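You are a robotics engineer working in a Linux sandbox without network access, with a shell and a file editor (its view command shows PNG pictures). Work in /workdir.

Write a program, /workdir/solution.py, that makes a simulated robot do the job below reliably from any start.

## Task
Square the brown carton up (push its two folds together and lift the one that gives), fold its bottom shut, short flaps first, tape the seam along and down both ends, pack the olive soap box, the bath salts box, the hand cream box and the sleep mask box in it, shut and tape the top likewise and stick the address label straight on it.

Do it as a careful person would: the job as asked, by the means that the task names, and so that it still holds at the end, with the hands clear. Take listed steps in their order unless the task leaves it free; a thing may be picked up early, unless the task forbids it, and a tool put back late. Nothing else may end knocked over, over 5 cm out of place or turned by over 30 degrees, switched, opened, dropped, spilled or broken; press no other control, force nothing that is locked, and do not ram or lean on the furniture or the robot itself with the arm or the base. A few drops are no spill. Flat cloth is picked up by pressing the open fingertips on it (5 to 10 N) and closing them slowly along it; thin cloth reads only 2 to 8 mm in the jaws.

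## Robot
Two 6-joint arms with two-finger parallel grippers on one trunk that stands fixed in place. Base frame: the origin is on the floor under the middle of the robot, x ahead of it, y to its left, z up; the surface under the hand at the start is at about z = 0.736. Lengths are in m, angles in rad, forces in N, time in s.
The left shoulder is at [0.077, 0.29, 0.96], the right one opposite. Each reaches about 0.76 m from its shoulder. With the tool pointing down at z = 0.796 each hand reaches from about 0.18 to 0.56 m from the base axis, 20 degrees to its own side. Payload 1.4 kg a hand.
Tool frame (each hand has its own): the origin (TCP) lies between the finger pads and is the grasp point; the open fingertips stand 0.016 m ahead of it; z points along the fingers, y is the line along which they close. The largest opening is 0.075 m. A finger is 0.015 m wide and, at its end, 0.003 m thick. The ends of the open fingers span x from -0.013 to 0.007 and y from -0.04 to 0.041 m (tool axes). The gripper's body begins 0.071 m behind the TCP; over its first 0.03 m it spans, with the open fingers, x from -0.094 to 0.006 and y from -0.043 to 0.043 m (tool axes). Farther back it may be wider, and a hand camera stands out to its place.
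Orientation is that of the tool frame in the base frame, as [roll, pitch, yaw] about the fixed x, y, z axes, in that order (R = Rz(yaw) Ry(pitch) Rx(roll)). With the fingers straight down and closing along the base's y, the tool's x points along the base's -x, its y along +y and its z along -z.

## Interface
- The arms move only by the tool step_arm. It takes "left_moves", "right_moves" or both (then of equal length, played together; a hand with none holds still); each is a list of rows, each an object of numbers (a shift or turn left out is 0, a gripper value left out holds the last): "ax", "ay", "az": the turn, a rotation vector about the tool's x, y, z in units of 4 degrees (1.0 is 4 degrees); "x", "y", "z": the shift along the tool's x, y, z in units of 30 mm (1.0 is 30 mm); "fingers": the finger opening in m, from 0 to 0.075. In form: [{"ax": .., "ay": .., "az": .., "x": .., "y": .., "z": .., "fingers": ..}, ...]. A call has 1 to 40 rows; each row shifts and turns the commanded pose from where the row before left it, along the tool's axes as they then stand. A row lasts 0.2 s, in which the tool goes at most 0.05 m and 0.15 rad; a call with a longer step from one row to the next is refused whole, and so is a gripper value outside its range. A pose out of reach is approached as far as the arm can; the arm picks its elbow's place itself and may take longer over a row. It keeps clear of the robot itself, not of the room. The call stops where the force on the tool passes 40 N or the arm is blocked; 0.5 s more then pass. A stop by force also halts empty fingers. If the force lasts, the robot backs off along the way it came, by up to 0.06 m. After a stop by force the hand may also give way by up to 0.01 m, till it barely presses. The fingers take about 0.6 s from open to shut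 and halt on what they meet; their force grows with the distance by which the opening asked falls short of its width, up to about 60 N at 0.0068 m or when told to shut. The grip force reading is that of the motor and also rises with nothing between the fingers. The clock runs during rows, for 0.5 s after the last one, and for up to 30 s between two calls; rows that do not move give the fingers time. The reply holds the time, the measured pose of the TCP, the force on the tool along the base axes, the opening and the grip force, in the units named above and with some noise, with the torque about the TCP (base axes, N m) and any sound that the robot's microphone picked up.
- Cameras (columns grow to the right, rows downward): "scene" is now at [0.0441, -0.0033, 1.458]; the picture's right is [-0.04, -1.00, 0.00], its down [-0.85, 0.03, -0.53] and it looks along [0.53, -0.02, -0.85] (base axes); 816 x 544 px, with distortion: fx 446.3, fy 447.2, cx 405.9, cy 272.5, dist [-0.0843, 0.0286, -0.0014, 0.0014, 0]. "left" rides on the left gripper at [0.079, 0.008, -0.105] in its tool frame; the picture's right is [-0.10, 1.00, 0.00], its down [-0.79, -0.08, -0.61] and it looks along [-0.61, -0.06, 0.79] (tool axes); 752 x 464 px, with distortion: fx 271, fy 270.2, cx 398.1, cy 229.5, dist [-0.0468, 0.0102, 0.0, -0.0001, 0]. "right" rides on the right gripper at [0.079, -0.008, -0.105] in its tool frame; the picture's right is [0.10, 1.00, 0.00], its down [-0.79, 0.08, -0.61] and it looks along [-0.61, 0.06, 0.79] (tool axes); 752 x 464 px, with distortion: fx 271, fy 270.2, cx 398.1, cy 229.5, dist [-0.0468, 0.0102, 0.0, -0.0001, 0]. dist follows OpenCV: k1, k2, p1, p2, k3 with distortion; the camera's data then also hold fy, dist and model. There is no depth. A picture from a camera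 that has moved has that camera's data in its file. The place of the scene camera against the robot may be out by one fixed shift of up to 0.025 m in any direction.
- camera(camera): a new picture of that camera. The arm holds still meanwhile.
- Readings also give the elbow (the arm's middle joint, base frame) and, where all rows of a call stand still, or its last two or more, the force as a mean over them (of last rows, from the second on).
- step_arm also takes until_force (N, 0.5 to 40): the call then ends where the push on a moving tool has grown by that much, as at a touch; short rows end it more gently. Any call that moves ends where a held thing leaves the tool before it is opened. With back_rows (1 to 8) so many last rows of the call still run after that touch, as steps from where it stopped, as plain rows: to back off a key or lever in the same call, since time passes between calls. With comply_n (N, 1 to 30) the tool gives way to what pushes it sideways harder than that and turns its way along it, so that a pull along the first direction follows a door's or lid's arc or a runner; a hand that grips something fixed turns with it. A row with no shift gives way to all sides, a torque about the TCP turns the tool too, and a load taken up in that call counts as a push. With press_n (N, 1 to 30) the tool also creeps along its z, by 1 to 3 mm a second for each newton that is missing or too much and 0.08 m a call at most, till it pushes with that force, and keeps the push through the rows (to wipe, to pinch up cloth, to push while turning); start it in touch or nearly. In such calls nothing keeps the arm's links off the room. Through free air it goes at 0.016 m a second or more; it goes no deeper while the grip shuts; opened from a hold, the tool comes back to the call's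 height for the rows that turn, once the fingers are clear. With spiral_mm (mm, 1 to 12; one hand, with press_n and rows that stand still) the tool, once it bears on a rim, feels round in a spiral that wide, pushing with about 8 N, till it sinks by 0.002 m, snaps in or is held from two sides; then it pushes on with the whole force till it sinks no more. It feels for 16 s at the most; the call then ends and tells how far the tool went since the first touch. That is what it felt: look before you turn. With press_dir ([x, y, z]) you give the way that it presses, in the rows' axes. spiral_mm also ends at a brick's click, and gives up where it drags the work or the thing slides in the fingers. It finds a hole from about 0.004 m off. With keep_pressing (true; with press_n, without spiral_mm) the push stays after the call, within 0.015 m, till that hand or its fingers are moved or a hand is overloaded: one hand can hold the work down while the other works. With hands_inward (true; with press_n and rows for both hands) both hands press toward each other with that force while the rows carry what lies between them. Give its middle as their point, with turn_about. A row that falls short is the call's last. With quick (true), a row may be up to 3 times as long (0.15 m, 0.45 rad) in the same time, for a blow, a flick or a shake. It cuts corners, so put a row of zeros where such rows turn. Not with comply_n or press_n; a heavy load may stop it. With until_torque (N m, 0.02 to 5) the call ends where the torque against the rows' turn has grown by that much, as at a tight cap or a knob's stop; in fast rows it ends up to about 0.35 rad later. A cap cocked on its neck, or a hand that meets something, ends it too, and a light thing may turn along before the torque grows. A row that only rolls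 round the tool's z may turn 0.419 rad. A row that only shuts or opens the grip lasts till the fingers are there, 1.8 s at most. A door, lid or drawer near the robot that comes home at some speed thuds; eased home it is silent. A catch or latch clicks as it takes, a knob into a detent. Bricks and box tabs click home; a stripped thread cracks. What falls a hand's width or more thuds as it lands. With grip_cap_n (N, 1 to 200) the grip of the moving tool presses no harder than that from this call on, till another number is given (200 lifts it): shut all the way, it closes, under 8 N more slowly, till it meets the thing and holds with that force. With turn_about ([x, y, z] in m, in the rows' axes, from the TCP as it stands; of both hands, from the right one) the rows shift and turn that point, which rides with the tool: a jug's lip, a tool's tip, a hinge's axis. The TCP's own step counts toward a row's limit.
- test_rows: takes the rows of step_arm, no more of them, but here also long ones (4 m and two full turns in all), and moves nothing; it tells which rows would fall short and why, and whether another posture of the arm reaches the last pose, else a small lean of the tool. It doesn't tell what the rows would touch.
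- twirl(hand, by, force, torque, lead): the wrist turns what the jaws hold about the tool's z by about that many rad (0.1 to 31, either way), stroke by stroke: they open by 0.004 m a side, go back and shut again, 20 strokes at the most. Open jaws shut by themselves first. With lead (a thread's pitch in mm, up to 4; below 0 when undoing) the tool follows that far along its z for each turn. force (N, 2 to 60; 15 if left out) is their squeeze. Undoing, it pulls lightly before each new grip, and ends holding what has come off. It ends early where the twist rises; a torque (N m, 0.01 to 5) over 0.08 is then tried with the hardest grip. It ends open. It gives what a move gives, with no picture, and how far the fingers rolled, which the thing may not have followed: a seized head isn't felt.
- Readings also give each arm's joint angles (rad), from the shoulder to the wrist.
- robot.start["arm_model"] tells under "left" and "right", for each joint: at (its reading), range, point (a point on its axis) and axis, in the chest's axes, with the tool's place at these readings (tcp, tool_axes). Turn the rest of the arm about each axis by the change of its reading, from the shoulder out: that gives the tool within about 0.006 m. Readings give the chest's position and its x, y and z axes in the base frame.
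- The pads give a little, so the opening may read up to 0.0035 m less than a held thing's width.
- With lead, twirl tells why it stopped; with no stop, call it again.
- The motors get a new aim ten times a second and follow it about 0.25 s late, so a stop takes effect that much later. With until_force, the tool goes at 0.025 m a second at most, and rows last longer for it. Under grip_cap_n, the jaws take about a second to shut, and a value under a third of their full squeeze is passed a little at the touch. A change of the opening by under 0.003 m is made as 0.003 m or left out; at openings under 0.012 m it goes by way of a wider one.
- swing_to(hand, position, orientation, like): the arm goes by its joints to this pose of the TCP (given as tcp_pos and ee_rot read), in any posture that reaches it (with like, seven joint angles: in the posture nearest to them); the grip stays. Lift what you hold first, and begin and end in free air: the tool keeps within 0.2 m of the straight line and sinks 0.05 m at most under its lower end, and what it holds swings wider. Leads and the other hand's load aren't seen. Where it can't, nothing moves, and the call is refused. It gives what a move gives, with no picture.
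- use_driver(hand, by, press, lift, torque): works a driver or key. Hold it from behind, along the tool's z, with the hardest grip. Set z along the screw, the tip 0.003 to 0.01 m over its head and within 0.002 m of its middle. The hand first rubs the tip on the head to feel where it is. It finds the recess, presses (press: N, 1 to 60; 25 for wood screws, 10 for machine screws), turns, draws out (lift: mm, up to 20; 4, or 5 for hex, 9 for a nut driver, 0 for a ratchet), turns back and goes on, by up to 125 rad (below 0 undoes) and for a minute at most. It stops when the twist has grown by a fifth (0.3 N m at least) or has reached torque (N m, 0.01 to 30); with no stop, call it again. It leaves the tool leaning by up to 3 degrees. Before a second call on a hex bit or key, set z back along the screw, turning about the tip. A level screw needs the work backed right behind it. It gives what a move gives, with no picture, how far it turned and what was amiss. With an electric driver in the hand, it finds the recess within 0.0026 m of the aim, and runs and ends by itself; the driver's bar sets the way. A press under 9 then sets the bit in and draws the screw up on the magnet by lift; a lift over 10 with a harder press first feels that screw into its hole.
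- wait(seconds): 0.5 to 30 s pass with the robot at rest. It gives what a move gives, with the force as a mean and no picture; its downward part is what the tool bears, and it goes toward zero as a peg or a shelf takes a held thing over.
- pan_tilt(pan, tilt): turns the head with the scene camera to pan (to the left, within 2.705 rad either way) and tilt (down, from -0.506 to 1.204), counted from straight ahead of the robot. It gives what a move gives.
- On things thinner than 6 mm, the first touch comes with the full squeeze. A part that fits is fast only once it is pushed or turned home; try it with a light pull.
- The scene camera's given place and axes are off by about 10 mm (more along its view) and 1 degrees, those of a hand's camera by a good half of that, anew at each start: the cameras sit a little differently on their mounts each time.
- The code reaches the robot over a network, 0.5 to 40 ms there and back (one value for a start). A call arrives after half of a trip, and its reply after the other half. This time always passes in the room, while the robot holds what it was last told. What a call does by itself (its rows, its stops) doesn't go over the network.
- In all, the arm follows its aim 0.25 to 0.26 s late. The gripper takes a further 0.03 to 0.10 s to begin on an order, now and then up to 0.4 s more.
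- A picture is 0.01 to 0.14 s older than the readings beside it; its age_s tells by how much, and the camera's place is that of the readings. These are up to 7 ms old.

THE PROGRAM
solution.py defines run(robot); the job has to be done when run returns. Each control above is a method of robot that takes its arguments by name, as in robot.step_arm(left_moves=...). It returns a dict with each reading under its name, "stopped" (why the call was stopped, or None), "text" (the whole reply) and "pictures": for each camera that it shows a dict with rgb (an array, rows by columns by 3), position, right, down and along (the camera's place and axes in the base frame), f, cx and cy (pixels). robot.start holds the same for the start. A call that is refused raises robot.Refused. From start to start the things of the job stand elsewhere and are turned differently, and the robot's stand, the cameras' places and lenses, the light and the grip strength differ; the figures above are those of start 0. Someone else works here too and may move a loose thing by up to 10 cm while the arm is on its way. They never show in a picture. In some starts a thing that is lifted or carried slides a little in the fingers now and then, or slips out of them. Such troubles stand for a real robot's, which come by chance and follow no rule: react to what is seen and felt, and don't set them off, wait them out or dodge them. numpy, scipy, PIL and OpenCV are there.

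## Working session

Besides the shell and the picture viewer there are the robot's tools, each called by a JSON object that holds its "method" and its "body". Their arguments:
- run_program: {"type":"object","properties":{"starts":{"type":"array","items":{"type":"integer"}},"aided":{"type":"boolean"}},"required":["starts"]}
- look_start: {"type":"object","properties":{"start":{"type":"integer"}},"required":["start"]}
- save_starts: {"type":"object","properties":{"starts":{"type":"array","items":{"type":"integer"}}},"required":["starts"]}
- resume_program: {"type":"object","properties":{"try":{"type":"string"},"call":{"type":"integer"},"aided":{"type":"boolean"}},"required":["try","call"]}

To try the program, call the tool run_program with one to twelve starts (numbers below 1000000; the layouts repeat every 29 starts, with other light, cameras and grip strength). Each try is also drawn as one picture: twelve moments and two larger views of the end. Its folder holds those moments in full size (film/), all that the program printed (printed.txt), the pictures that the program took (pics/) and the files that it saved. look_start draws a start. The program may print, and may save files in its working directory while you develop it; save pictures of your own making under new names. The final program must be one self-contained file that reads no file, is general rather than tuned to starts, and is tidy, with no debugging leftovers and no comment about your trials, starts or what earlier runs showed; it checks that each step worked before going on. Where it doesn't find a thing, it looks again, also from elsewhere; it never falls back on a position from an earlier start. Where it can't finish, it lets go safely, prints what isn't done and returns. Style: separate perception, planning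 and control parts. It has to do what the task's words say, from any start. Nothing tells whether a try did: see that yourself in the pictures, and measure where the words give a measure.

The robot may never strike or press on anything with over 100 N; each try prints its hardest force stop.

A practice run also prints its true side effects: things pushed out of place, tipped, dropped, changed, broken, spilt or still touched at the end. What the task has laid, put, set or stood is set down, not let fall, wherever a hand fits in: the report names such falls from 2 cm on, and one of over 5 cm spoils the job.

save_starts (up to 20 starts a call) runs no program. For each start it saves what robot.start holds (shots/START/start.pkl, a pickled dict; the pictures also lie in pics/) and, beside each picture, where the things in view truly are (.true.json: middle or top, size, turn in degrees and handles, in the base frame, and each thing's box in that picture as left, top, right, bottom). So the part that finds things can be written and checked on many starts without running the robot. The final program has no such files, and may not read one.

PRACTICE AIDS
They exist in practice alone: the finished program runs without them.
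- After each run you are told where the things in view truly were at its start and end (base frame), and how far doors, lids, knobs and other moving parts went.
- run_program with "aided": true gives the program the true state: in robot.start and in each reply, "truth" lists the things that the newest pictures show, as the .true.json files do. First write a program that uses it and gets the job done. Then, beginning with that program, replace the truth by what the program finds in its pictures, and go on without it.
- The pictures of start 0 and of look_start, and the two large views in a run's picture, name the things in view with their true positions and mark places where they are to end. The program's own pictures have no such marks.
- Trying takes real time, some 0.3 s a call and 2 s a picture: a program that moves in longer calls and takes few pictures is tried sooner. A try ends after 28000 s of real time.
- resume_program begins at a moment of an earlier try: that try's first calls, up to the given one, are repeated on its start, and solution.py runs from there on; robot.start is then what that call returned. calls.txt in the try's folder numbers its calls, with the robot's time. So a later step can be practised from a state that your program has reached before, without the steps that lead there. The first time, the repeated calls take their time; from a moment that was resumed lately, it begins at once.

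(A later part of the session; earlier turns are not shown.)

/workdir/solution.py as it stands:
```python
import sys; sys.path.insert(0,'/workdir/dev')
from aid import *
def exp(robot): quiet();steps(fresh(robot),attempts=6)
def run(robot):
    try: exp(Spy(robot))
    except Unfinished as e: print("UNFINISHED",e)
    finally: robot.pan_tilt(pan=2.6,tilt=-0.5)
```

```bash
cd /workdir && ls runs | tail -30; df -h . | tail -1; cat dev/build.py; cat dev/tr.sh; cat dev/mk.sh; cat dev/aid.py
```

```text
096_start86
096_start87
096_start88
097_start87
098_start100
098_start89
098_start90
098_start91
098_start92
098_start93
098_start94
098_start95
098_start96
098_start97
098_start98
098_start99
099_start97
100_start97
101_start101
101_start102
101_start103
101_start104
101_start105
101_start106
101_start107
101_start108
101_start109
101_start110
101_start111
101_start112
/dev/vda        252G   27G   55G  33% /
import glob
def source(): return ''.join(open(f).read() for f in sorted(glob.glob('/workdir/src/*.py')))
if __name__=='__main__': open('/workdir/solution.py','w').write(source())
#!/bin/bash
# tr.sh run from to
awk -F'[# ]' -v a=$2 -v b=$3 '$2>=a&&$2<=b' $(ls -d /workdir/runs/$1* | head -1)/trace.txt | sed 's/ z\[-\?[01]\..*th/ th/; s/\[0 0 0 0 0 0 0 0\]//; s/ lag//g' | cut -c1-170
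#!/bin/bash
{ echo "import sys; sys.path.insert(0,'/workdir/dev')"; echo "from aid import *"; cat; cat <<'X'
def run(robot):
    try: exp(Spy(robot))
    except Unfinished as e: print("UNFINISHED",e)
    finally: robot.pan_tilt(pan=2.6,tilt=-0.5)
X
} > /workdir/solution.py
python3 /workdir/dev/lint.py
"runs Job steps with logging; truth senses where asked"
import warnings;warnings.simplefilter("ignore")
from feas import *
class Truth(Senses):
    "logs the senses against the truth; saves the pictures for offline work"
    USE=set();G=None
    def true_carton(s,e):
        for g in (e,e.inverted()):
            c=true_carton(s.now,g);c=c.at(compose(s.G,c.pose));c=c if g is e else c.inverted()
            if c.pose[1][:,2]@e.pose[1][:,2]>-.3: break
        return c
    def true(s,n,e,*a):
        if n in('carton','hanging'): return s.true_carton(e)
        if n=='gun': p=compose(s.G,tpose(s.now['red tape gun']));return vec(*p[0][:2],e[0][2]),p[1]
        if n=='label': p=compose(s.G,tpose(s.now['address label']));y0=heading(e[1][:,0]);return p[0],rot_z(y0+wrap(heading(p[1][:,1])-y0,np.pi))
        if n=='box':
            t=s.now[a[0]];p=compose(s.G,tpose(t));y=heading(p[1][:,int(t['size'][1]>t['size'][0])]);y0=heading(e[1][:,0]);return p[0],rot_z(y0+wrap(y-y0,np.pi))
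        if n=='gun_grip':
            g=s.now['red tape gun'];P=compose(s.rig.pose('right'),invert(e));c=local(P,place(s.G,g['centre']));d=c-local(P,place(s.G,g['handles'][0]))
            return compose(invert((c,rot_y(-np.arctan2(d[2],d[0])))),e)
def diff(a,e):
    if isinstance(a,Carton): return '%s th%.0f up%s lo%s'%(diff(a.pose,e.pose),deg(a.angle),*np.round(deg(a.flaps)).astype(int))
    return 'd%s r%s'%(np.round(local(e,a[0])*1000).astype(int),np.round(deg(turn_of(e[1].T@a[1]))).astype(int))
def sq(t): return ' '.join(t.split()).replace('[ ','[')
def logged(s,n,e,a,real,tag=''):
    r=s.rig.robot;n0=r.n;s.now={};got=full=None;look=Rig.look;AG.clear()
    def lk(rig,name='scene'): v=look(rig,name);s.now.update(v.truth);return v
    Rig.look=lk
    try: full=real();got=full[0] if tag and n=='box' else full
    except Unfinished as x:
        if n not in s.USE or tag: raise
        print('   sense',n,'failed:',x)
    finally:
        Rig.look=look
        try: t=s.true(n,got or e,*a) if s.now and s.G else None
        except (KeyError,AttributeError) as x: t=None
        pickle.dump(dict(sense=n,find=bool(tag),expected=e,details=a,true=t,got=got,views=(n0+1,r.n),usual=s.usual),open('sense_%04d.pkl'%r.n,'wb'))
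        big=got is None or (t is not None and worst_err(got,t)>.008)
        line=sq('#%d %s%s %s'%(r.n,tag,n,diff(got or t or e,e))+(' FAILED' if got is None else ' ERR '+err(got,t) if t is not None else '')+(' ag%.2f'%AG[-1] if AG else ''))
        with open('trace.txt','a') as f: print(line,file=f)
        if big or LOUD: print(line)
    return t if n in s.USE and t is not None and not tag else full
LOUD=[];AG=[]
_ag=sol.agreement
def ag(*a): AG.append(_ag(*a));return AG[-1]
sol.agreement=ag
_ts=sol.tape_shares
def ts(*a): r=_ts(*a);print('tape shares',[None if x is None else round(float(x),2) for x in r]);return r
sol.tape_shares=ts
def worst_err(g,t): return .6*norm(rim_points(stacked(g.panels()))-rim_points(stacked(t.panels())),axis=1)[:160].max() if isinstance(g,Carton) else np.dot(apart(g,t),(1,.05))
def wrapsense(n): setattr(Truth,n,lambda s,e,*a:logged(s,n,e,a,lambda:getattr(Senses,n)(s,e,*a)))
def err(g,t): return diff(Carton(g.pose,g.angle-t.angle,g.flaps-t.flaps),t) if isinstance(g,Carton) else diff(g,t)
for n in('carton','hanging','gun','gun_grip','box','label','held_label'): wrapsense(n)
_find=Bench.find
def find(J,name,finder,*places):
    J.rest();n,e={'carton':('carton',J.carton),'tape gun':('gun',J.gun),'label':('label',J.label)}.get(name) or (('box',J.goods[name][0]) if name in GOODS else ('label',finder.keywords['guess']))
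    return logged(J.senses,n,e,(name,),lambda:_find(J,name,finder,*places),'find ')
Bench.find=find
_perf=Job.perform
def perform(s,p):
    if not s.rig.load['left'].source or 1: save(s,'c%d'%s.rig.robot.n,True)
    print('> #%d'%s.rig.robot.n,p.manoeuvre.func.__name__,brief(result(p)),worst(p) if p.ease()<.001 else '');return _perf(s,p)
Job.perform=perform
_call=Rig.call
def call(s,name,**kw):
    "trace of each move to trace.txt"
    r=_call(s,name,**kw)
    if name=='step_arm':
        import traceback
        w=next(('%s:%d'%(fr.name,fr.lineno) for fr in traceback.extract_stack()[::-1] if ('60_moves' in fr.filename or '80_job' in fr.filename) and fr.name!='roll'),'')
        T=s.robot.now;t=''
        try: c=true_carton(T);t='C%s y%.0f z%s th%.0f %s'%(np.round(c.pose[0]*1000).astype(int),deg(heading(c.pose[1][:,0])),np.round(c.pose[1][:,2],2),deg(c.angle),np.round(deg(c.flaps)).astype(int).ravel())
        except Exception: c=None
        with open('trace.txt','a') as f: print(sq('#%d %s %s %s'%(s.robot.n,w,' '.join('%s lag%s P%s w%.1f'%(h[0],np.round(s.lag(h)*1000).astype(int),np.round(s.push(h)).astype(int),s.width(h)*1000) for h in HANDS if h+'_moves' in kw),t)),file=f)
        with open('trace.pkl','ab') as f: pickle.dump(dict(n=s.robot.n,where=w,T=T,aim=dict(s.aim),pose={h:s.pose(h) for h in HANDS},w={h:s.width(h) for h in HANDS},load=dict(s.load),text=r['text'],t=r.get('t')),f)
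    return r
Rig.call=call
def save(J,i,quiet=False):
    r=J.rig.robot;J.rig.robot=None;J.rig.reading={k:v for k,v in J.rig.reading.items() if k!='pictures'}
    pickle.dump((J,r.n,r.T),open('job_%s.pkl'%i,'wb'));J.rig.robot=r
    if not quiet: print('== step',i,'at call',r.n,'t %.0f cpu %.0f'%(J.rig.reading['t'],time.process_time()))
def load(robot,run,i):
    J,robot.n,T=pickle.load(open(rundir(run)+'/job_%s.pkl'%i,'rb'));J.rig.robot=robot;robot.T={**T,**robot.T};J.senses.__dict__.setdefault('gun_home',J.__dict__.get('gun_home'));return J
def quiet():
    "everything goes to log.txt; only troubles are printed"
    import builtins;P=builtins.print
    def pr(*a,**k):
        if 'file' in k: return P(*a,**k)
        t=' '.join(map(str,a))
        with open('log.txt','a') as f: P(t,file=f)
        if t.startswith(('Trouble','UNFIN','The label')): P(t[:130])
    builtins.print=pr
def steps(J,first=0,last=99,attempts=2):
    sol.ATTEMPTS=attempts
    for i,(n,f) in list(enumerate(J.steps()))[first:last+1]:
        if not J.carry_out(n,f):
            for c in CAMERAS: J.rig.look(c)
            save(J,'end');break
        if i==0 and J.rig.robot.T:
            from data import gauge
            J.senses.G=gauge(flat_of(J.carton),J.rig.robot.T)
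        save(J,i+1)
    return J
def fresh(robot): rig=Rig(robot);return Job(rig,Truth(rig))
def quick(robot):
    "a Job as after the survey, from the stored world of this start (0..28)"
    from data import gauge,raw
    s=int(os.getcwd().split('start')[-1]);r0,f,B,g,l,tb,bases=world(s);rig=Rig(robot);rig.arm,rig.mount=r0.arm,r0.mount
    for h in HANDS: rig.anchor(h)
    rig.turn_head(-0.2,1.0)
    J=Job(rig,Truth(rig));J.table,J.carton,J.goods,J.gun,J.label=tb,lying(f,rad(2)),B,g,l;J.senses.table=tb;J.senses.G=gauge(f,raw(s)[3]);J.senses.usual=bases if isinstance(bases,dict) else {}
    J.rest();return J
```

```bash
cd /workdir && grep -n -B6 -A8 "Trouble" runs/101_start111/log.txt | cut -c1-200 | head -70
```

```text
22-  #250 heard: snap
23-tape shares [1.0, 1.0, 1.0]
24-== step 3 at call 267 t 500 cpu 80
25-> #267 shift_shut (0.43 -0.16 -87) 
26-> #289 lay_down (0.40 -0.12 -100) 
27-> #309 set_upright (0.38 -0.20 -99) 
28:Trouble with turning the carton over: the right hand has slipped or is caught.
29-> #344 set_upright (0.38 -0.16 -96) -0 try_packing:696 fit, 1 put_box:665 r.work
30:Trouble with turning the carton over: the right hand has slipped or is caught.
31-> #378 set_upright (0.39 -0.15 -96) -1 try_packing:696 fit, 1 put_box:665 r.work
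32:Trouble with turning the carton over: the right hand has slipped or is caught.
33-> #413 set_upright (0.37 -0.15 -96) -1 try_packing:696 fit, -0 put_box:665 r.work
34-== step 4 at call 433 t 786 cpu 185
35-> #433 shift_open (0.40 -0.25 -86) 
36-> #446 move_box (0.39 -0.02 -17) 
37-> #470 pack (-0.04 0.05 0) 
38-== step 5 at call 495 t 894 cpu 203
39-> #495 move_box (0.39 -0.02 -17) 
40-> #520 pack (0.04 0.05 180) 
```

```bash
cd /workdir && cat src/60_moves.py
```

```text
# ======================================================================================
# Planning: the manoeuvres
# ======================================================================================
# In this part the angles of hands, flaps and the gun are in degrees, and forces in N.

FLAT_BALLS = filling(FLAT_HALF + 0.002, 0.025)
CARTON_BALLS, HANGING_BALLS = filling((0.122, 0.092, 0.0), 0.03), filling((0.15, 0.085, LONG_HINGE + FLAP), 0.03)
SKEWED_BALLS = filling((0.158, 0.092, 0.0), 0.03)
FEET = CORNERS[::2] * (0.1, 0.07, 0.0)


def slanting(frame, along, across=0.0, roll=0.0):
    """The tool rotation that points down, leaning toward a frame's x and y; unrolled, it closes along that y."""
    return frame[1] @ rot_x(rad(across)) @ tool(0, along, roll)


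def touching(frame, point, R, force=(0.0, 0.0, 0.0), at=TIP):
    """The tool pose that brings the fingertips to a point of a frame, and pushes with a force in its axes."""
    return pushing(holding(place(frame, point), R, at), frame[1] @ force)


def spot(do, height, *yaws):
    """A level pose between the arms, for the carton."""
    return vec(do.choose(0.3, 0.42, 0.62), do.choose(-0.32, -0.16, 0.0), height), rot_z(rad(do.choose(*yaws)))


def load_of(grip, balls, weight, centre=(0.0, 0.0, 0.0), point=None):
    """The load of a hand whose pose is `grip` in the frame of the thing that it holds."""
    return Load(np.column_stack([local(grip, balls[:, :3]), balls[:, 3]]), weight, local(grip, centre), TIP if point is None else local(grip, point))


def slide(do, box, way, points, look, force=4):
    """Slide a box through some poses under closed fingertips, which press on these points of its top, given as shares of its size."""
    pose, points = box[0], {hand: vec(*point, 1.0) * box[1] for hand, point in points.items()}
    R = {hand: tool(do.choose(-110, -15 - 45 * SIDE[hand], 80), do.choose(0, 20, 55), do.choose(-90, 0, 90)) for hand in points}

    def tips(pose, lift, force, before=None):
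        do.among([(pose, box[1])])
        drag = {hand: 0.4 * level(place(pose, points[hand]) - place(before, points[hand]) + 1e-6) if before else 0 * UP for hand in points}
        return {hand: pushing(touching(pose, points[hand] + lift * UP, R[hand]), force * (drag[hand] - UP)) for hand in points}

    do.mind(*(0.05 * (R[hand][2, 0] + 0.4 * abs(R[hand][2, 1]) + 0.25) for hand in points))   # the tips' camera side is slippery
    do.travel(0.0, **tips(pose, 0.025, 0))
    look()
    for share in (0, 1):
        do.move(0.012, **tips(pose, 0, share * force))
    for before, pose in zip([pose] + way, way):
        do.move(0.012, **tips(before, 0, force, blend(before, pose, -0.1)))
        do.move(0.012, **tips(pose, 0, force, before))
    for lift in (0, 0.03):
        do.move(0.012, **tips(pose, lift, 0))


def slide_carton(do, carton, box, way):
    points = {hand: (-SIDE[hand] * do.choose(0.2, 0.65, 0.85), do.choose(-0.7, 0.0, 0.7)) for hand in HANDS}
    slide(do, box, way, points, partial(do.see, "carton", carton))


# ---- Squaring the carton up

def shift_flat(do, carton, following):
    """Slide the flat carton to where a manoeuvre can follow."""
    flat = flat_of(carton)
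    goal = spot(do, flat[0][2], -120, -90, -60)
    bulge = vec(do.choose(-0.1, 0.0, 0.1), do.choose(-0.1, 0.0, 0.1), 0.0)
    way = [shifted(blend(flat, goal, t)[:2], 4 * t * (1 - t) * bulge) for t in np.linspace(0, 1, 6)[1:]]
    for pose in way:
        do.fit_in(pose, FLAT_BALLS, FEET * 0.6)
    slide_carton(do, carton, (flat, FLAT_HALF * (1, 1, 1.6)), way)
    do.ahead(following, carton.moved(flat, goal))
    return carton.moved(flat, goal)


def open_up(do, carton, depths, forces):
    """Push the flat carton's folds together and lift the right one until the walls stand; gives it as it then lies.

    It gives only if the fingertips meet its folds just under their seams, by `depths`. So the hands lean, and each rests its
    idle finger on something: the right one on the carton, which tips its left fold up, and the left one on the table."""
    flat, across = flat_of(carton), {"left": do.choose(-8, 0, 28), "right": do.choose(-8, 0, 18)}
    heights = {"left": 0.0091 - depths["left"] - 0.008 * rad(abs(across["left"])),
               "right": 0.0048 + depths["right"] + 0.004 * rad(abs(across["right"]))}     # tip over tip
    leans = {"left": [do.choose(28, 32, 36)] * 2, "right": [19, do.choose(19, 21, 30)]}
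    opening = {hand: heights[hand] / np.sin(rad(leans[hand][0])) / np.cos(rad(across[hand])) for hand in HANDS}
    offset, raised = dict.fromkeys(HANDS, np.zeros(3)), 0.0106 - depths["left"]

    def tip(hand, x, z=raised, force=(0, 0, 0), angle=0.0):
        R = slanting(flat, SIDE[hand] * np.interp(angle, (0, 7), leans[hand]), across[hand], -90)
        return shifted(touching(flat, (x, 0.0, z), R, force, TIP - opening[hand] / 2 * Y), offset[hand])

    def lift(angle, radius, force):
        x, _, z = vec((LONG - SHORT) / 2, 0.0, BOARD) + rot_y(-rad(angle)) @ (radius, 0.0, -0.008 * angle / 88)
        push = -force * unit((x + FLAT_HALF[0], 0.0, z - raised))
        do.among(lying(flat, rad(angle)).panels()[LEFT::4] if angle > 70 else [])
        do.move(0.008, left=tip("left", -0.192, force=(-push[0], 0, -2.5 - force / 15)), right=tip("right", x, z, push, angle))
        return x, z

    def slack():
        lags = do.see("lags", dict.fromkeys(HANDS, np.zeros(3)))
        return (lags["right"] - lags["left"]) @ flat[1][:, 0]

    do.among([(above(flat, BOARD), vec(*FLAT_HALF[:2], BOARD))])
    do.fit_in(flat, np.zeros((1, 4)), [(-0.23, -0.02, 0.0), (0.19, -0.02, 0.0)])
    do.travel(opening["left"], left=tip("left", -0.2, 0.05))
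    do.travel(opening["right"] + 0.012, right=tip("right", 0.19, 0.04))
    flat = flat_of(do.see("carton", carton))
    do.move(0.015, settle=HANDS, left=tip("left", -0.2, 0.03), right=tip("right", 0.19, 0.02))
    do.move(0.006, left=tip("left", -0.2, force=(0, 0, -3)), right=tip("right", 0.19, BOARD, (0, 0, -3.5)))
    do.grip(right=opening["right"])
    offset = do.see("lags", offset)
    offset = {**offset, "right": offset["right"] + flat[1][:, 0] * ((offset["left"] - offset["right"]) @ flat[1][:, 0])}
    flat = shifted(flat, -0.008 * flat[1][:, 0])
    do.move(0.004, left=tip("left", -0.192, force=(0, 0, -3)), right=tip("right", 0.189, BOARD, (-2, 0, -3)))
    do.move(0.004, left=tip("left", -0.192, force=(1, 0, -4)), right=tip("right", 0.189, BOARD, (-5.5, 0, -3.5)))
    do.move(0.004, left=tip("left", -0.192, force=(10, 0, -4)), right=tip("right", 0.19, BOARD, (-10, 0, -4.5)))
    lift(3, SHORT, 10)
    lift(7, SHORT, 10)
    before = slack()
    for force in forces:
        for stage in ((9, SHORT, force), (15, SHORT, force), (28, SHORT, 10)):
            lift(*stage)
        if slack() < before + 0.005:
            break
        lift(9, SHORT, 10)
    else:
        lift(2, SHORT, 10)
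        do.move(0.008, left=[tip("left", -0.192), tip("left", -0.21, 0.045)], right=[tip("right", 0.19, BOARD), tip("right", 0.2, 0.04)])
        return lying(flat, carton.angle)
    for stage in ((40, 0.159, 4), (60, 0.158, 3), (75, 0.15, 2), (90, 0.148, 1.5)):
        x, z = lift(*stage)
    do.among([])
    do.move(0.012, right=[tip("right", x + 0.02, z + 0.02, angle=90), tip("right", x + 0.125, z + 0.02, angle=90)])
    do.move(0.02, left=[tip("left", -0.205, 0.02, angle=90), tip("left", -0.215, 0.1, angle=90)])
    carton = lying(flat, rad(26))
    do.ahead(lift_and_shear, carton, {hand: flap_grip(do, hand) for hand in HANDS})
    return carton


def flap_grip(do, hand):
    """A hand's pose in the frame of the short flap that it holds by the free edge."""
    along = do.choose(-0.045, -0.03, 0.03) if hand == "left" else do.choose(-0.035, 0.0, 0.03)
    return vec(along, 0.0, FLAP - 0.022), tool(0, do.choose(-30, 0, 30), 180 * (hand == "left"))


def lift_and_shear(do, carton, grips):
    """Lift the lying carton by its short flaps, and shear it past square so that it will stay nearly square."""
    own = grips["left"][0], rot_x(rad(do.choose(64, 73, 78)) - carton.angle) @ grips["left"][1]
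    outward = carton.pose[1][:, 2]
    do.among(carton.panels())
    do.travel(0.05, left=shifted(compose(carton.flap(LEFT), own), 0.025 * outward + 0.005 * UP))
    carton = do.see("carton", carton)
    first = compose(carton.flap(LEFT), own)
    do.among(carton.panels(but=[LEFT]))
    do.move(0.015, settle=["left"], left=first)
    do.grip(left=0.028)
    do.among([])
    do.move(0.01, {"left": 0.0}, left=shifted(first, 0.04 * UP - 0.005 * outward))
    do.take("left", BOARD, Load(weight=0.5))

    middle = vec(do.choose(0.4, 0.46, 0.52), do.choose(-0.12, 0.0, 0.08), carton.wall(NEAR)[0][2] + do.choose(0.24, 0.27, 0.34))
    aloft = middle, rot_z(rad(do.choose(-20, 0, 20))) @ rot_y(-rad(do.choose(40, 55, 65))) @ rot_z(-SQUARE)
    held = Carton(aloft, rad(do.choose(38, 50, 65))).flap(LEFT)
    hanging = Carton(aloft, rad(62)).folded([LEFT], -17)
    lifted = compose(above(first, 0.22), invert(grips["left"]))
    for t in (0.6, 1.0):
        hanging = hanging.moved(hanging.flap(LEFT), blend(lifted, held, t))
        do.fit_in(hanging.pose, HANGING_BALLS)
    do.move(0.02, settle=["left"], left=[above(first, 0.22), compose(held, grips["left"])])
    hanging = do.see("hanging", hanging)

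    second = compose(hanging.flap(RIGHT), grips["right"])
    do.among(hanging.panels())
    do.travel(0.06, right=backed(second, 0.055))
    do.move(0.015, settle=["right"], right=second)
    do.take("right", BOARD)
    do.among([])
    for angle, hold in ((70, 0), (100, 0), (134, 10), (82, 0)):
        carton = Carton(aloft, rad(angle))
        do.move(0.015, hold=hold, **{hand: compose(carton.flap(END_WALL[hand]), grips[hand]) for hand in HANDS})
    return carton


def stand_up(do, carton):
    """Square the lying carton up in the air, and stand it on its lower flaps."""
    grips, height = {hand: flap_grip(do, hand) for hand in HANDS}, carton.wall(NEAR)[0][2] - BOARD / 2
    aloft = lift_and_shear(do, carton, grips)
    carton = Carton(spot(do, height + LONG_HINGE + FLAP, -105, -82, -60), rad(67))
    do.fit_in(carton.pose, SKEWED_BALLS, FEET)
    do.fit_in(blend(aloft.pose, above(carton.pose, 0.07), 0.6), HANGING_BALLS)
    carried, down = (compose(carton.flap(RIGHT, UPPER, rad(angle)), grips["right"]) for angle in (-12, -4))
    do.bear("right", Load(weight=0.5, source=down))
    do.release("left", 0.04)
    do.move(0.02, left=backed(compose(aloft.flap(LEFT), grips["left"]), 0.06))
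    do.among(aloft.panels())
    do.rest("left")
    do.among([])
    do.move(0.02, settle=["right"], right=[above(carried, 0.07), above(carried, 0.025)])
    do.move(0.008, right=[carried, pushing(down, -1.5 * UP)])
    do.release("right", 0.03)
    do.move(0.02, right=backed(down, 0.06))
    do.ahead(tuck, carton, DEEPEST)
    return carton


# ---- Folding

DEEPEST = 135       # a flap that is bent in so far stays nearly level


def on_flap(carton, hand, angle, along, R, force, at=TIP, radius=0.055):
    """The pose in which a hand pushes its short flap shut with its fingertips. The crease gets softer as it bends."""
    force *= np.interp(angle, (60, 110), (1, 0.8))
    return touching(carton.flap(END_WALL[hand], UPPER, rad(angle)), (along, -BOARD / 2, radius), R, force * Y, at)


def bearing(pose, other):
    """A hand's pose in which it holds the carton against the push of the other one."""
    return pushing(pose, -push_of(other) * (1, 1, 0))


def tuck(do, carton, deepest):
    """Turn the carton square by its short flaps, and bend the left one in between the long ones, which keeps it so.

    While that flap is upright, the left hand has it in its grip; then it opens, and pushes on with its outer finger."""
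    grip = vec(do.choose(-0.03, 0.0, 0.02), 0.0, FLAP - 0.022), tool(0, do.choose(-30, 0, 35))
    along, across, share = do.choose(0.0, 0.015, 0.035), (do.choose(-10, 15, 35), do.choose(0, 20, 40)), do.choose(0.0, 0.5, 1.0)
    upright = carton.flaps[UPPER, LEFT] < rad(20)

    def hands(carton, bend=0, force=0.0):
        first = deg(carton.flaps[UPPER, LEFT])
        first, bend = (first, bend) if upright else (0, max(bend, first - 15, 13))
        opening = BOARD if bend <= 12 else 0.036
        R = carton.wall(LEFT)[1] @ rot_x(rad(np.interp(bend, (0, 12, 60), (-first, -first - 12, 24))))
        R = R @ tool(0, -np.interp(bend, (12, 110), across), 180)
        left = on_flap(carton, "left", first + bend, along, R, force, TIP + opening / 2 * Y)
        return {"left": left, "right": bearing(compose(carton.flap(RIGHT), grip), left)}

    def ways(stages):
        return {hand: [stage[hand] for stage in stages] for hand in HANDS}

    do.among(carton.panels())
    do.travel(0.04, **{hand: backed(hands(carton)[hand], 0.055) for hand in reversed(HANDS)})
    carton = do.see("carton", carton)
    do.among(carton.panels(but=ENDS))
    do.move(0.015, **hands(carton))
    for hand in HANDS if upright else ["right"]:
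        do.take(hand, BOARD)
    turns = [Carton(compose(carton.pose, (np.zeros(3), rot_z(share * (carton.angle - angle)))), angle, carton.flaps)
             for angle in np.linspace(carton.angle, rad(91), 3)[1:]]
    carton = Carton(turns[-1].pose, SQUARE, carton.flaps)
    do.fit_in(carton.pose, CARTON_BALLS, FEET)
    do.among([])
    do.move(0.01, **ways([hands(one) for one in turns]))
    do.among(carton.panels(but=ENDS))
    last = min(deepest, 120) - upright * deg(carton.flaps[UPPER, LEFT])
    do.move(0.008, **hands(carton, 12, 2.5))
    do.move(0.012, {"left": 0.036}, **hands(carton, 20, 4))
    do.move(0.008, hold=5, **ways([hands(carton, bend, 4.8) for bend in np.linspace(36, last, 5)]))
    do.move(0.015, **ways([hands(carton, bend) for bend in (last - 25, 70, 40)]))
    do.release("right", 0.03)
    do.move(0.02, **{hand: backed(pose, 0.055) for hand, pose in hands(carton, 40).items()})
    do.ahead(fold_flaps, carton.folded([LEFT], 70), DEEPEST)
    return carton.folded([LEFT], 70)


def long_flap_grip(carton, hand, tilt, angle, force=0.0):
    """The pose in which a hand holds its long flap by the corner at its own end of the carton."""
    grip = vec(-0.1, 0.0, 0.07), tool(0, 90 - tilt, 90 - 90 * SIDE[hand])
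    return pushing(compose(carton.flap(SIDE_WALL[hand], UPPER, rad(angle)), grip), -force * UP)


def fold_flaps(do, carton, deepest):
    """Fold the right flap and then the long ones. The left hand ends holding the near flap, which stands half open."""
    tilt = {"left": do.choose(10, 25, 45), "right": do.choose(25, 45, 65)}
    first, held = deg(carton.flaps[UPPER]), {}     # a hand that holds the carton goes by how it was seen before the grip

    def grip(hand, angle=None, force=0.0):
        return long_flap_grip(held.get(hand, carton), hand, tilt[hand], deg(carton.flaps[UPPER, SIDE_WALL[hand]]) if angle is None else angle, force)

    def approach(hand, twist):
        R = grip(hand, deg(carton.flaps[UPPER, SIDE_WALL[hand]]) + twist)[1]
        do.among(carton.panels())
< truncated lines 284-500 >
...((-0.075, 0.0, TOP + (0.0 if shut else 0.04)), force=(0, 0, 0 if shut else -5)))
    do.move(0.012, {"left": 0.035}, within=0.02, left=press((-0.075, 0.0, TOP), force=(0, 0, -12)))
    carton = do.see("carton", carton.folded(ENDS + SIDES, 90))
    do.among(carton.panels())

    do.move(0.015, settle=["right"], right=roller(wall + 0.012, -0.003, rising))
    roll(wall, -0.003, rising, -5 * X, left=press((-0.075, 0.0, TOP), force=(3, 0, -12)))
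    roll(wall, 0.022, rising, -5 * X)
    felt = np.clip(do.see("lags", {"right": np.zeros(3)})["right"] @ carton.pose[1][:, 0] + 0.001, -0.015, 0.015)
    roll(wall, 0.042, rising, -4 * X)
    roll(wall, top + 0.004, 104, left=press((-0.075, 0.0, TOP), force=(0, 0, -12)))
    for x in (0.1, 0.097):
        roll(x, top + 0.004, 100)
    roll(0.097, top, 98, -7 * UP)
    roll(0.06, top, 90, -7 * UP)

    do.move(0.025, left=press((-0.115, 0.0, TOP + 0.05)))
    R = carton.pose[1] @ tool(do.choose(-90, -35, 20), do.choose(20, 50, 62), do.choose(-100, -25, 50))
    steady = partial(touching, carton.pose, (do.choose(-0.09, -0.06, 0.05), do.choose(0.05, 0.06, 0.066), TOP), R)
    do.travel(0.0, left=above(backed(steady(), 0.03), 0.01))
    for x in (0.02, -0.03, -0.07):
        roll(x, top, 80 + 200 * x, -7 * UP)
    do.move(0.012, left=[steady(), steady((0, 0, -12))])
    roll(-0.102, top, 62, -6 * UP)
    roll(-0.104, top + 0.002, 62)
    roll(-wall - 0.006, top + 0.002, 55)
    roll(-wall - 0.006, 0.04, falling)
    for z, elevation in ((0.04, falling), (0.018, falling), (-0.003, falling), (-0.003, 52), (-0.003, 58)):
        roll(-wall, z, elevation, 4.5 * X, left=steady((-3, 0, -12)))
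    roll(-wall - 0.03, -0.003, 56, left=steady((0, 0, -10)))
    do.move(0.02, left=[steady(), above(backed(steady(), 0.03), 0.01)])
    do.rest("left")
    return carton, grip


# ---- Turning the carton over, and moving it

LAYING_LIFTS, RIGHTING_LIFTS = (0.15, 0.165, 0.135, 0.096), (0.11, 0.127, 0.103, 0.0765)


def roll_over(do, carton, height, lifts):
    """Pinch the carton's end walls between the closed fingertips, and roll it a quarter turn away from the robot at these heights.

    The pinch is on the robot's side of its centre of weight, so that it can slip only the way it is to go."""
    R = {hand: rot_x(rad(do.choose(35, 65, 95))) @ tool(0, SIDE[hand] * do.choose(35, 50, 66), do.choose(-105, -90, -75)) for hand in HANDS}

    def tips(pose, gap, force, down=0.0):
        return {hand: touching(pose, -SIDE[hand] * (END + gap) * X, pose[1] @ R[hand], SIDE[hand] * force * X - down * pose[1][2]) for hand in HANDS}

    start = compose((place(carton.pose, -0.012 * UP), rot_z(heading(carton.pose[1][:, 0]))), (-0.012 * Y, np.eye(3)))
    goal = spot(do, height, -115, -88, -60)
    way = [compose(blend((vec(*start[0][:2], height), start[1]), goal, t), (lift * UP, rot_x(-rad(angle))))
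           for t, angle, lift in zip((0.4, 1, 1, 1), (10, 45, 80, 88), lifts)]
    do.among(carton.panels())
    do.travel(0.0, **tips(start, 0.025, 0))
    do.see("carton", carton)
    do.move(0.01, **tips(start, 0, 0))
    do.move(0.01, **tips(start, 0, 11))
    do.among([])
    for pose in way[:-1]:
        do.move(0.015, **tips(pose, 0, 11, -0.5))
    for gap, force, down in ((0, 11, 1.5), (0, 0, 0), (0.025, 0, 0)):
        do.move(0.01, **tips(way[-1], gap, force, down))
    carton = carton.moved(start, compose(goal, (lifts[-1] * UP, rot_x(-SQUARE))))
    do.fit_in(above(goal, 0.03), CARTON_BALLS, FEET)
    do.fit_in((place(carton.pose, -0.045 * UP), goal[1]), CARTON_BALLS, [(0.0, 0.05, 0.0)])
    return carton


def lay_down(do, carton, height):
    carton = roll_over(do, carton, height, LAYING_LIFTS)
    do.ahead(roll_over, carton, height, RIGHTING_LIFTS)
    return carton


def set_upright(do, carton, height, following):
    carton = roll_over(do, carton, height, RIGHTING_LIFTS).inverted()
    do.ahead(following, carton)
    return carton


def shift_shut(do, carton, following):
    """Slide the carton, whose upper end is shut, to where a manoeuvre can follow."""
    goal = spot(do, carton.pose[0][2], -115, -80, -35)
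    way = [blend(carton.pose, goal, t)[:2] for t in (1 / 3, 2 / 3, 1)]
    for pose in way:
        do.fit_in(pose, CARTON_BALLS, FEET)
    slide_carton(do, carton, (carton.pose, vec(END, SHORT / 2 + BOARD, TOP)), way)
    do.ahead(following, carton.at(goal))
    return carton.at(goal)


def shift_open(do, carton, following, wall):
    """Take the open carton by the flap of a wall, and draw it to where a manoeuvre can follow."""
    hand = "left" if wall in (LEFT, NEAR) else "right"
    own = vec(do.choose(-0.42, -0.1, 0.3) * (LONG, SHORT)[wall % 2], 0.0, FLAP - 0.018), tool(0, do.choose(-35, 15, 75), 180 * (wall >= FAR))

    def grip(carton):
        return compose(carton.flap(wall), own)

    do.among(carton.panels())
    do.travel(0.04, **{hand: backed(grip(carton), 0.06)})
    carton = do.see("carton", carton)
    do.among(carton.panels())
    do.move(0.015, **{hand: grip(carton)})
    do.take(hand, BOARD)
    return draw(do, carton, hand, grip, following, -115, -80, -30)


def shifts(carton, following):
    """The manoeuvres that move the carton, as it now is, to where another can follow."""
    if not carton.stands():
        ways = [shift_flat] if carton.angle < rad(17) else []
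    elif carton.shut(UPPER):
        ways = [shift_shut]
    else:
        ways = [partial(shift_open, wall=wall) for wall in range(4) if carton.flaps[UPPER, wall] < rad(62 if wall in SIDES else 30)]
    return [partial(way, carton=carton, following=following) for way in ways]


# ---- Packing

GENTLE = 14


def box_grip(do, half, *leans):
    """A hand's pose on one of the goods, which it holds across its width."""
    return holding((do.choose(-1, 0, 1) * (half[0] - 0.016), 0.0, max(half[2] - 0.024, 0.006 - half[2])), tool(0, do.choose(*leans)))


def pick_box(do, hand, name, box, grip, around):
    """Take one of the goods. The fingers may come at it askew and nudge its neighbours, and draw it out sideways."""
    (pose, half), opening = box, min(2 * box[1][1] + 0.024, OPEN)
    askew = compose((do.choose(-0.5, 0.0, 0.5) * (opening / 2 - half[1]) * Y, rot_x(rad(do.choose(-12, 0, 12)))), grip)
    aside = vec(do.choose(-0.05, 0.0, 0.05), do.choose(-0.05, 0.0, 0.05), 0.0)

    def at(shift, height):
        return compose(pose, shifted(askew, shift + height * UP))

    do.among([box] + around)
    do.travel(opening, **{hand: at(aside * X, 0.06)})
    pose = do.see("box", pose, name, half, hand)
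    do.among([(pose, half)] + around)
    do.mind(2 * box_gaps(stacked(around), place(at(0, 0), TIP + np.outer((-1, 1), opening / 2 * Y))).min() - 0.006)
    do.move(0.02, settle=[hand], **{hand: at(0.8 * aside * X, 0.04)})
    do.move(0.012, **{hand: at(0, 0)})
    do.take(hand, 2 * half[1], load_of(grip, filling(half, 0.012), 1.0), GENTLE)
    do.among(around)
    do.move(0.02, **{hand: [at(0.8 * aside, 0.018), at(aside, 0.05)]})


def put_box(do, hand, box, grip, entry, around, look=None):
    """Bring a box down from a height to its place, or to that which a look then gives. It may come down on an edge, and rock flat."""
    tilt, shift = rad(do.choose(-26, 0, 26)), vec(do.choose(-0.04, 0.0, 0.04), do.choose(-0.04, 0.0, 0.04), entry)
    sway = rad([do.choose(-25, 0, 25), do.choose(-25, 0, 25), 0.0])

    def way_to(goal):
        point, R = compose(goal, compose(((0.003 + abs(tilt) * box[1][1]) * UP, rot_x(tilt)), grip))
        return [(point + shift * (t * t, t * t, t), turn(t * t * sway) @ R) for t in (1.0, 0.75, 0.5, 0.3, 0.15, 0.0)]

    do.among(around)
    do.travel(**{hand: way_to(box[0])[0]})
    way = way_to(look() if look else box[0])
    try:
        do.move(0.015, settle=[hand], within=0.018, **{hand: way[:3]})
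        do.move(0.01, steer=[hand], **{hand: way[3:]})
        do.move(0.01, **{hand: pushing(way[-1], -1.5 * UP)})
        do.release(hand, 0.009)
    finally:
        do.withdraw(hand, way[-2::-1])
        do.among(around)


def put_in(do, hand, half, grip, carton, packed, loose=()):
    """Set a box down in the next quarter of the carton; it and those packed before are given in the carton's frame.

    The far row goes close to its wall, and gives way up to that when the fingers bring the near row."""
    end = -np.sign(packed[-1][0][0][0]) if len(packed) % 2 else SIDE[hand]
    x = half[0] + do.choose(0.003, 0.008, 0.015)
    y = SHORT / 2 - half[1] - do.choose(0.007, 0.009, 0.012) if len(packed) < 2 else do.choose(-0.04, -0.025, -0.005)
    box = (vec(end * x, y, half[2] - SHORT_HINGE + BOARD / 2), rot_z(np.pi * (end > 0))), half
    do.mind(1.0, *(box_gaps(stacked([other]), corners((box[0], half + 0.002 * Y))).min() for other in packed))

    def look():
        """From here on the hand keeps within the walls, which the fingers may brush, and within the flaps."""
        seen = do.see("carton", carton)
        do.among([(compose(pose, (-(0.03 + BOARD * (index < 4)) * Y, np.eye(3))), size + 0.03 * Y) for index, (pose, size) in enumerate(seen.panels()[:8])]
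                 + within_frame(seen.pose, [(shifted(pose, 0.008 * Y * (pose[0][1] > 0)), size) for pose, size in packed]))
        return compose(seen.pose, box[0])

    put_box(do, hand, within_frame(carton.pose, [box])[0], grip, 0.19, carton.panels() + list(loose), look)
    return box


def try_packing(do, carton, halves, hand, packed=()):
    """A rehearsal of packing boxes of these half sizes. The right hand needs room beside the carton, where it is handed them."""
    do.mind(-0.1 * (carton.pose[0][1] + 0.16) if hand == "right" else 1.0)
    for half in halves:
        do.take(hand, 2 * half[1])
        packed = [*packed, put_in(do, hand, half, box_grip(do, half, -30, -10, 20), carton, packed)]


def pack(do, carton, hand, name, box, packed, loose):
    grip = box_grip(do, box[1], -30, -10, 20)
    pick_box(do, hand, name, box, grip, carton.panels() + loose)
    return put_in(do, hand, box[1], grip, carton, packed, loose)


def move_box(do, hand, name, box, goal, around):
    grip = box_grip(do, box[1], -40, 0, 45)
    pick_box(do, hand, name, box, grip, around)
    put_box(do, hand, (goal, box[1]), grip, 0.06, around)
    return goal


def draw_box(do, hand, name, box):
    """Slide one of the goods out of a tight spot, to where it can be taken."""
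    shift = vec(do.choose(-0.2, -0.06, 0.1), do.choose(-0.12, 0.0, 0.12), 0.0)
    way = [shifted(box[0], t * shift) for t in (0.3, 0.65, 1.0)]
    for pose in way:
        do.fit_in(pose, filling(box[1] - 0.008, 0.008), CORNERS[::2] * box[1])
    slide(do, box, way, {hand: (0.0, 0.0)}, partial(do.see, "box", box[0], name, box[1], hand, True))
    do.ahead(lambda do: pick_box(do, hand, name, (way[-1], box[1]), box_grip(do, box[1], -40, 0, 45), TRUNK))
    return way[-1]


# ---- Labelling

LABEL_SPOT = vec(0.0, -0.037, TOP), np.eye(3)
DROOP, EYE = 13, vec(0.045, 0.0, 1.46)        # how far the held label sags, and about where the scene camera is
LABEL_LOAD = Load(np.array([(0.0, 0.0, 0.075, 0.05)]))


def pinch(label, hold, x, z, pitch):
    """The left hand's pose at the label's free end; `hold` is its turn and its offset across the label."""
    return compose(label, holding((x, hold[1], z), tool(hold[0], pitch, 90)))


def take_label(do, carton, label):
    """Peel the label off its feeder by its free end; gives the hold on it."""
    hold, pitch = (do.choose(-25, 0, 25), do.choose(-0.015, 0.0, 0.015)), do.choose(52, 65, 75)
    do.mind(0.25 * (box_gaps(stacked([carton.bounds()]), place(label, [(-0.13, -0.03, 0.0)])).min() - 0.05))
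    do.among(carton.panels() + within_frame(label, [FEEDER]))
    do.travel(0.036, left=pinch(label, hold, -0.075, 0.002, pitch))
    at = partial(pinch, do.see("label", label), hold, pitch=pitch)
    do.move(0.012, settle=["left"], left=[at(-0.07, -0.003), at(-0.039, -0.003)])
    do.take("left", 0.0, most=30)
    do.move(0.008, left=[at(-0.044, 0.017), at(-0.059, 0.057)])
    do.move(0.015, left=at(-0.099, 0.137))
    do.bear("left", LABEL_LOAD)
    hold = 0.78 * hold[0], hold[1]    # as it comes off, the label swings toward the line of the fingers
    do.ahead(lay_label, carton, hold)
    return hold


def show_label(do, carton, hold):
    """Show the label to the scene camera, in front of the carton; gives the hold that is seen."""
    top = place(carton.pose, (do.choose(-0.05, 0.0, 0.05), 0.0, TOP))
    R = rot_z(heading(top - EYE)) @ rot_y(-np.arccos(unit(EYE - top)[2]))
    label = top + do.choose(0.15, 0.25, 0.4) * (EYE - top), R @ rot_z(rad(do.choose(-110, -70, -30))) @ rot_y(rad(do.choose(0, 10, 35)))
    grip = pinch(label, hold, -0.039, 0.0, 90 + DROOP)
    do.among(carton.panels())
    do.bear("left", LABEL_LOAD)
    do.travel(left=grip)
    tip, R = compose(invert(do.see("held_label", label)), (place(grip, TIP), grip[1]))
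    return deg(heading(R[:, 2])), tip[1]


def dabbing(do):
    """The right hand's rotation for dabbing, in the label's axes."""
    return tool(do.choose(-22, 0, 22), -do.choose(5, 25, 45), 180)


def dabs(label, R, *places):
    """The right hand's poses as it dabs the label down at some places along it."""
    return [touching(label, (x, 0.0, z), label[1] @ R, -force * UP) for x in places for z, force in ((0.014, 0), (0, 0), (0, 7), (0.014, 0))]


def lay_label(do, carton, hold):
    """Lay the label on the near half of the top and dab its far end down."""
    pitch, R = do.choose(52, 60, 66), dabbing(do)

    def goal():
        return compose(carton.pose, LABEL_SPOT)

    def at(*points):
        return [pinch(goal(), hold, x, z, pitch) for x, z in points]

    do.among(carton.panels())
    do.bear("left", LABEL_LOAD)
    do.travel(0.045, right=above(dabs(goal(), R, 0.12)[0], 0.035))
    do.travel(left=at((-0.013, 0.11))[0])
    carton = do.see("carton", carton)
    do.bear("left", Load())
    do.move(0.01, left=at((-0.013, 0.062), (-0.029, 0.04), (-0.038, 0.012)))
    do.move(0.015, right=dabs(goal(), R, 0.04, 0.015)[:-1])
    do.release("left", 0.014)
    do.move(0.01, left=at((-0.075, 0.018), (-0.13, 0.06)))
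    do.move(0.015, right=above(dabs(goal(), R, 0.015)[0], 0.03))


def smooth_label(do, carton, label):
    way = dabs(label, dabbing(do), 0.045, 0.022, 0.0, -0.022, -0.045)
    do.among(carton.panels())
    do.travel(0.045, right=above(way[0], 0.02))
    do.see("carton", carton)
    do.move(0.015, right=way + [above(way[-1], 0.02)])


# ---- Getting clear after a trouble

def back_off(do, hand, pose, work):
    """Lift a hand from where it is."""
    back = backed(pose, do.choose(0.0, 0.04, 0.06))
    do.among(work)
    do.move(0.015, **{hand: [back, above(back, do.choose(0.0, 0.05, 0.06))]})


def put_back(do, hand, pose, work):
    """Bring a hand's load back to where it was taken."""
    do.among(work)
    do.travel(**{hand: shifted(pose, vec(do.choose(-0.04, 0.0, 0.04), do.choose(-0.04, 0.0, 0.04), do.choose(0.02, 0.06, 0.07)))})
    do.move(0.012, **{hand: above(pose, 0.002)})
```

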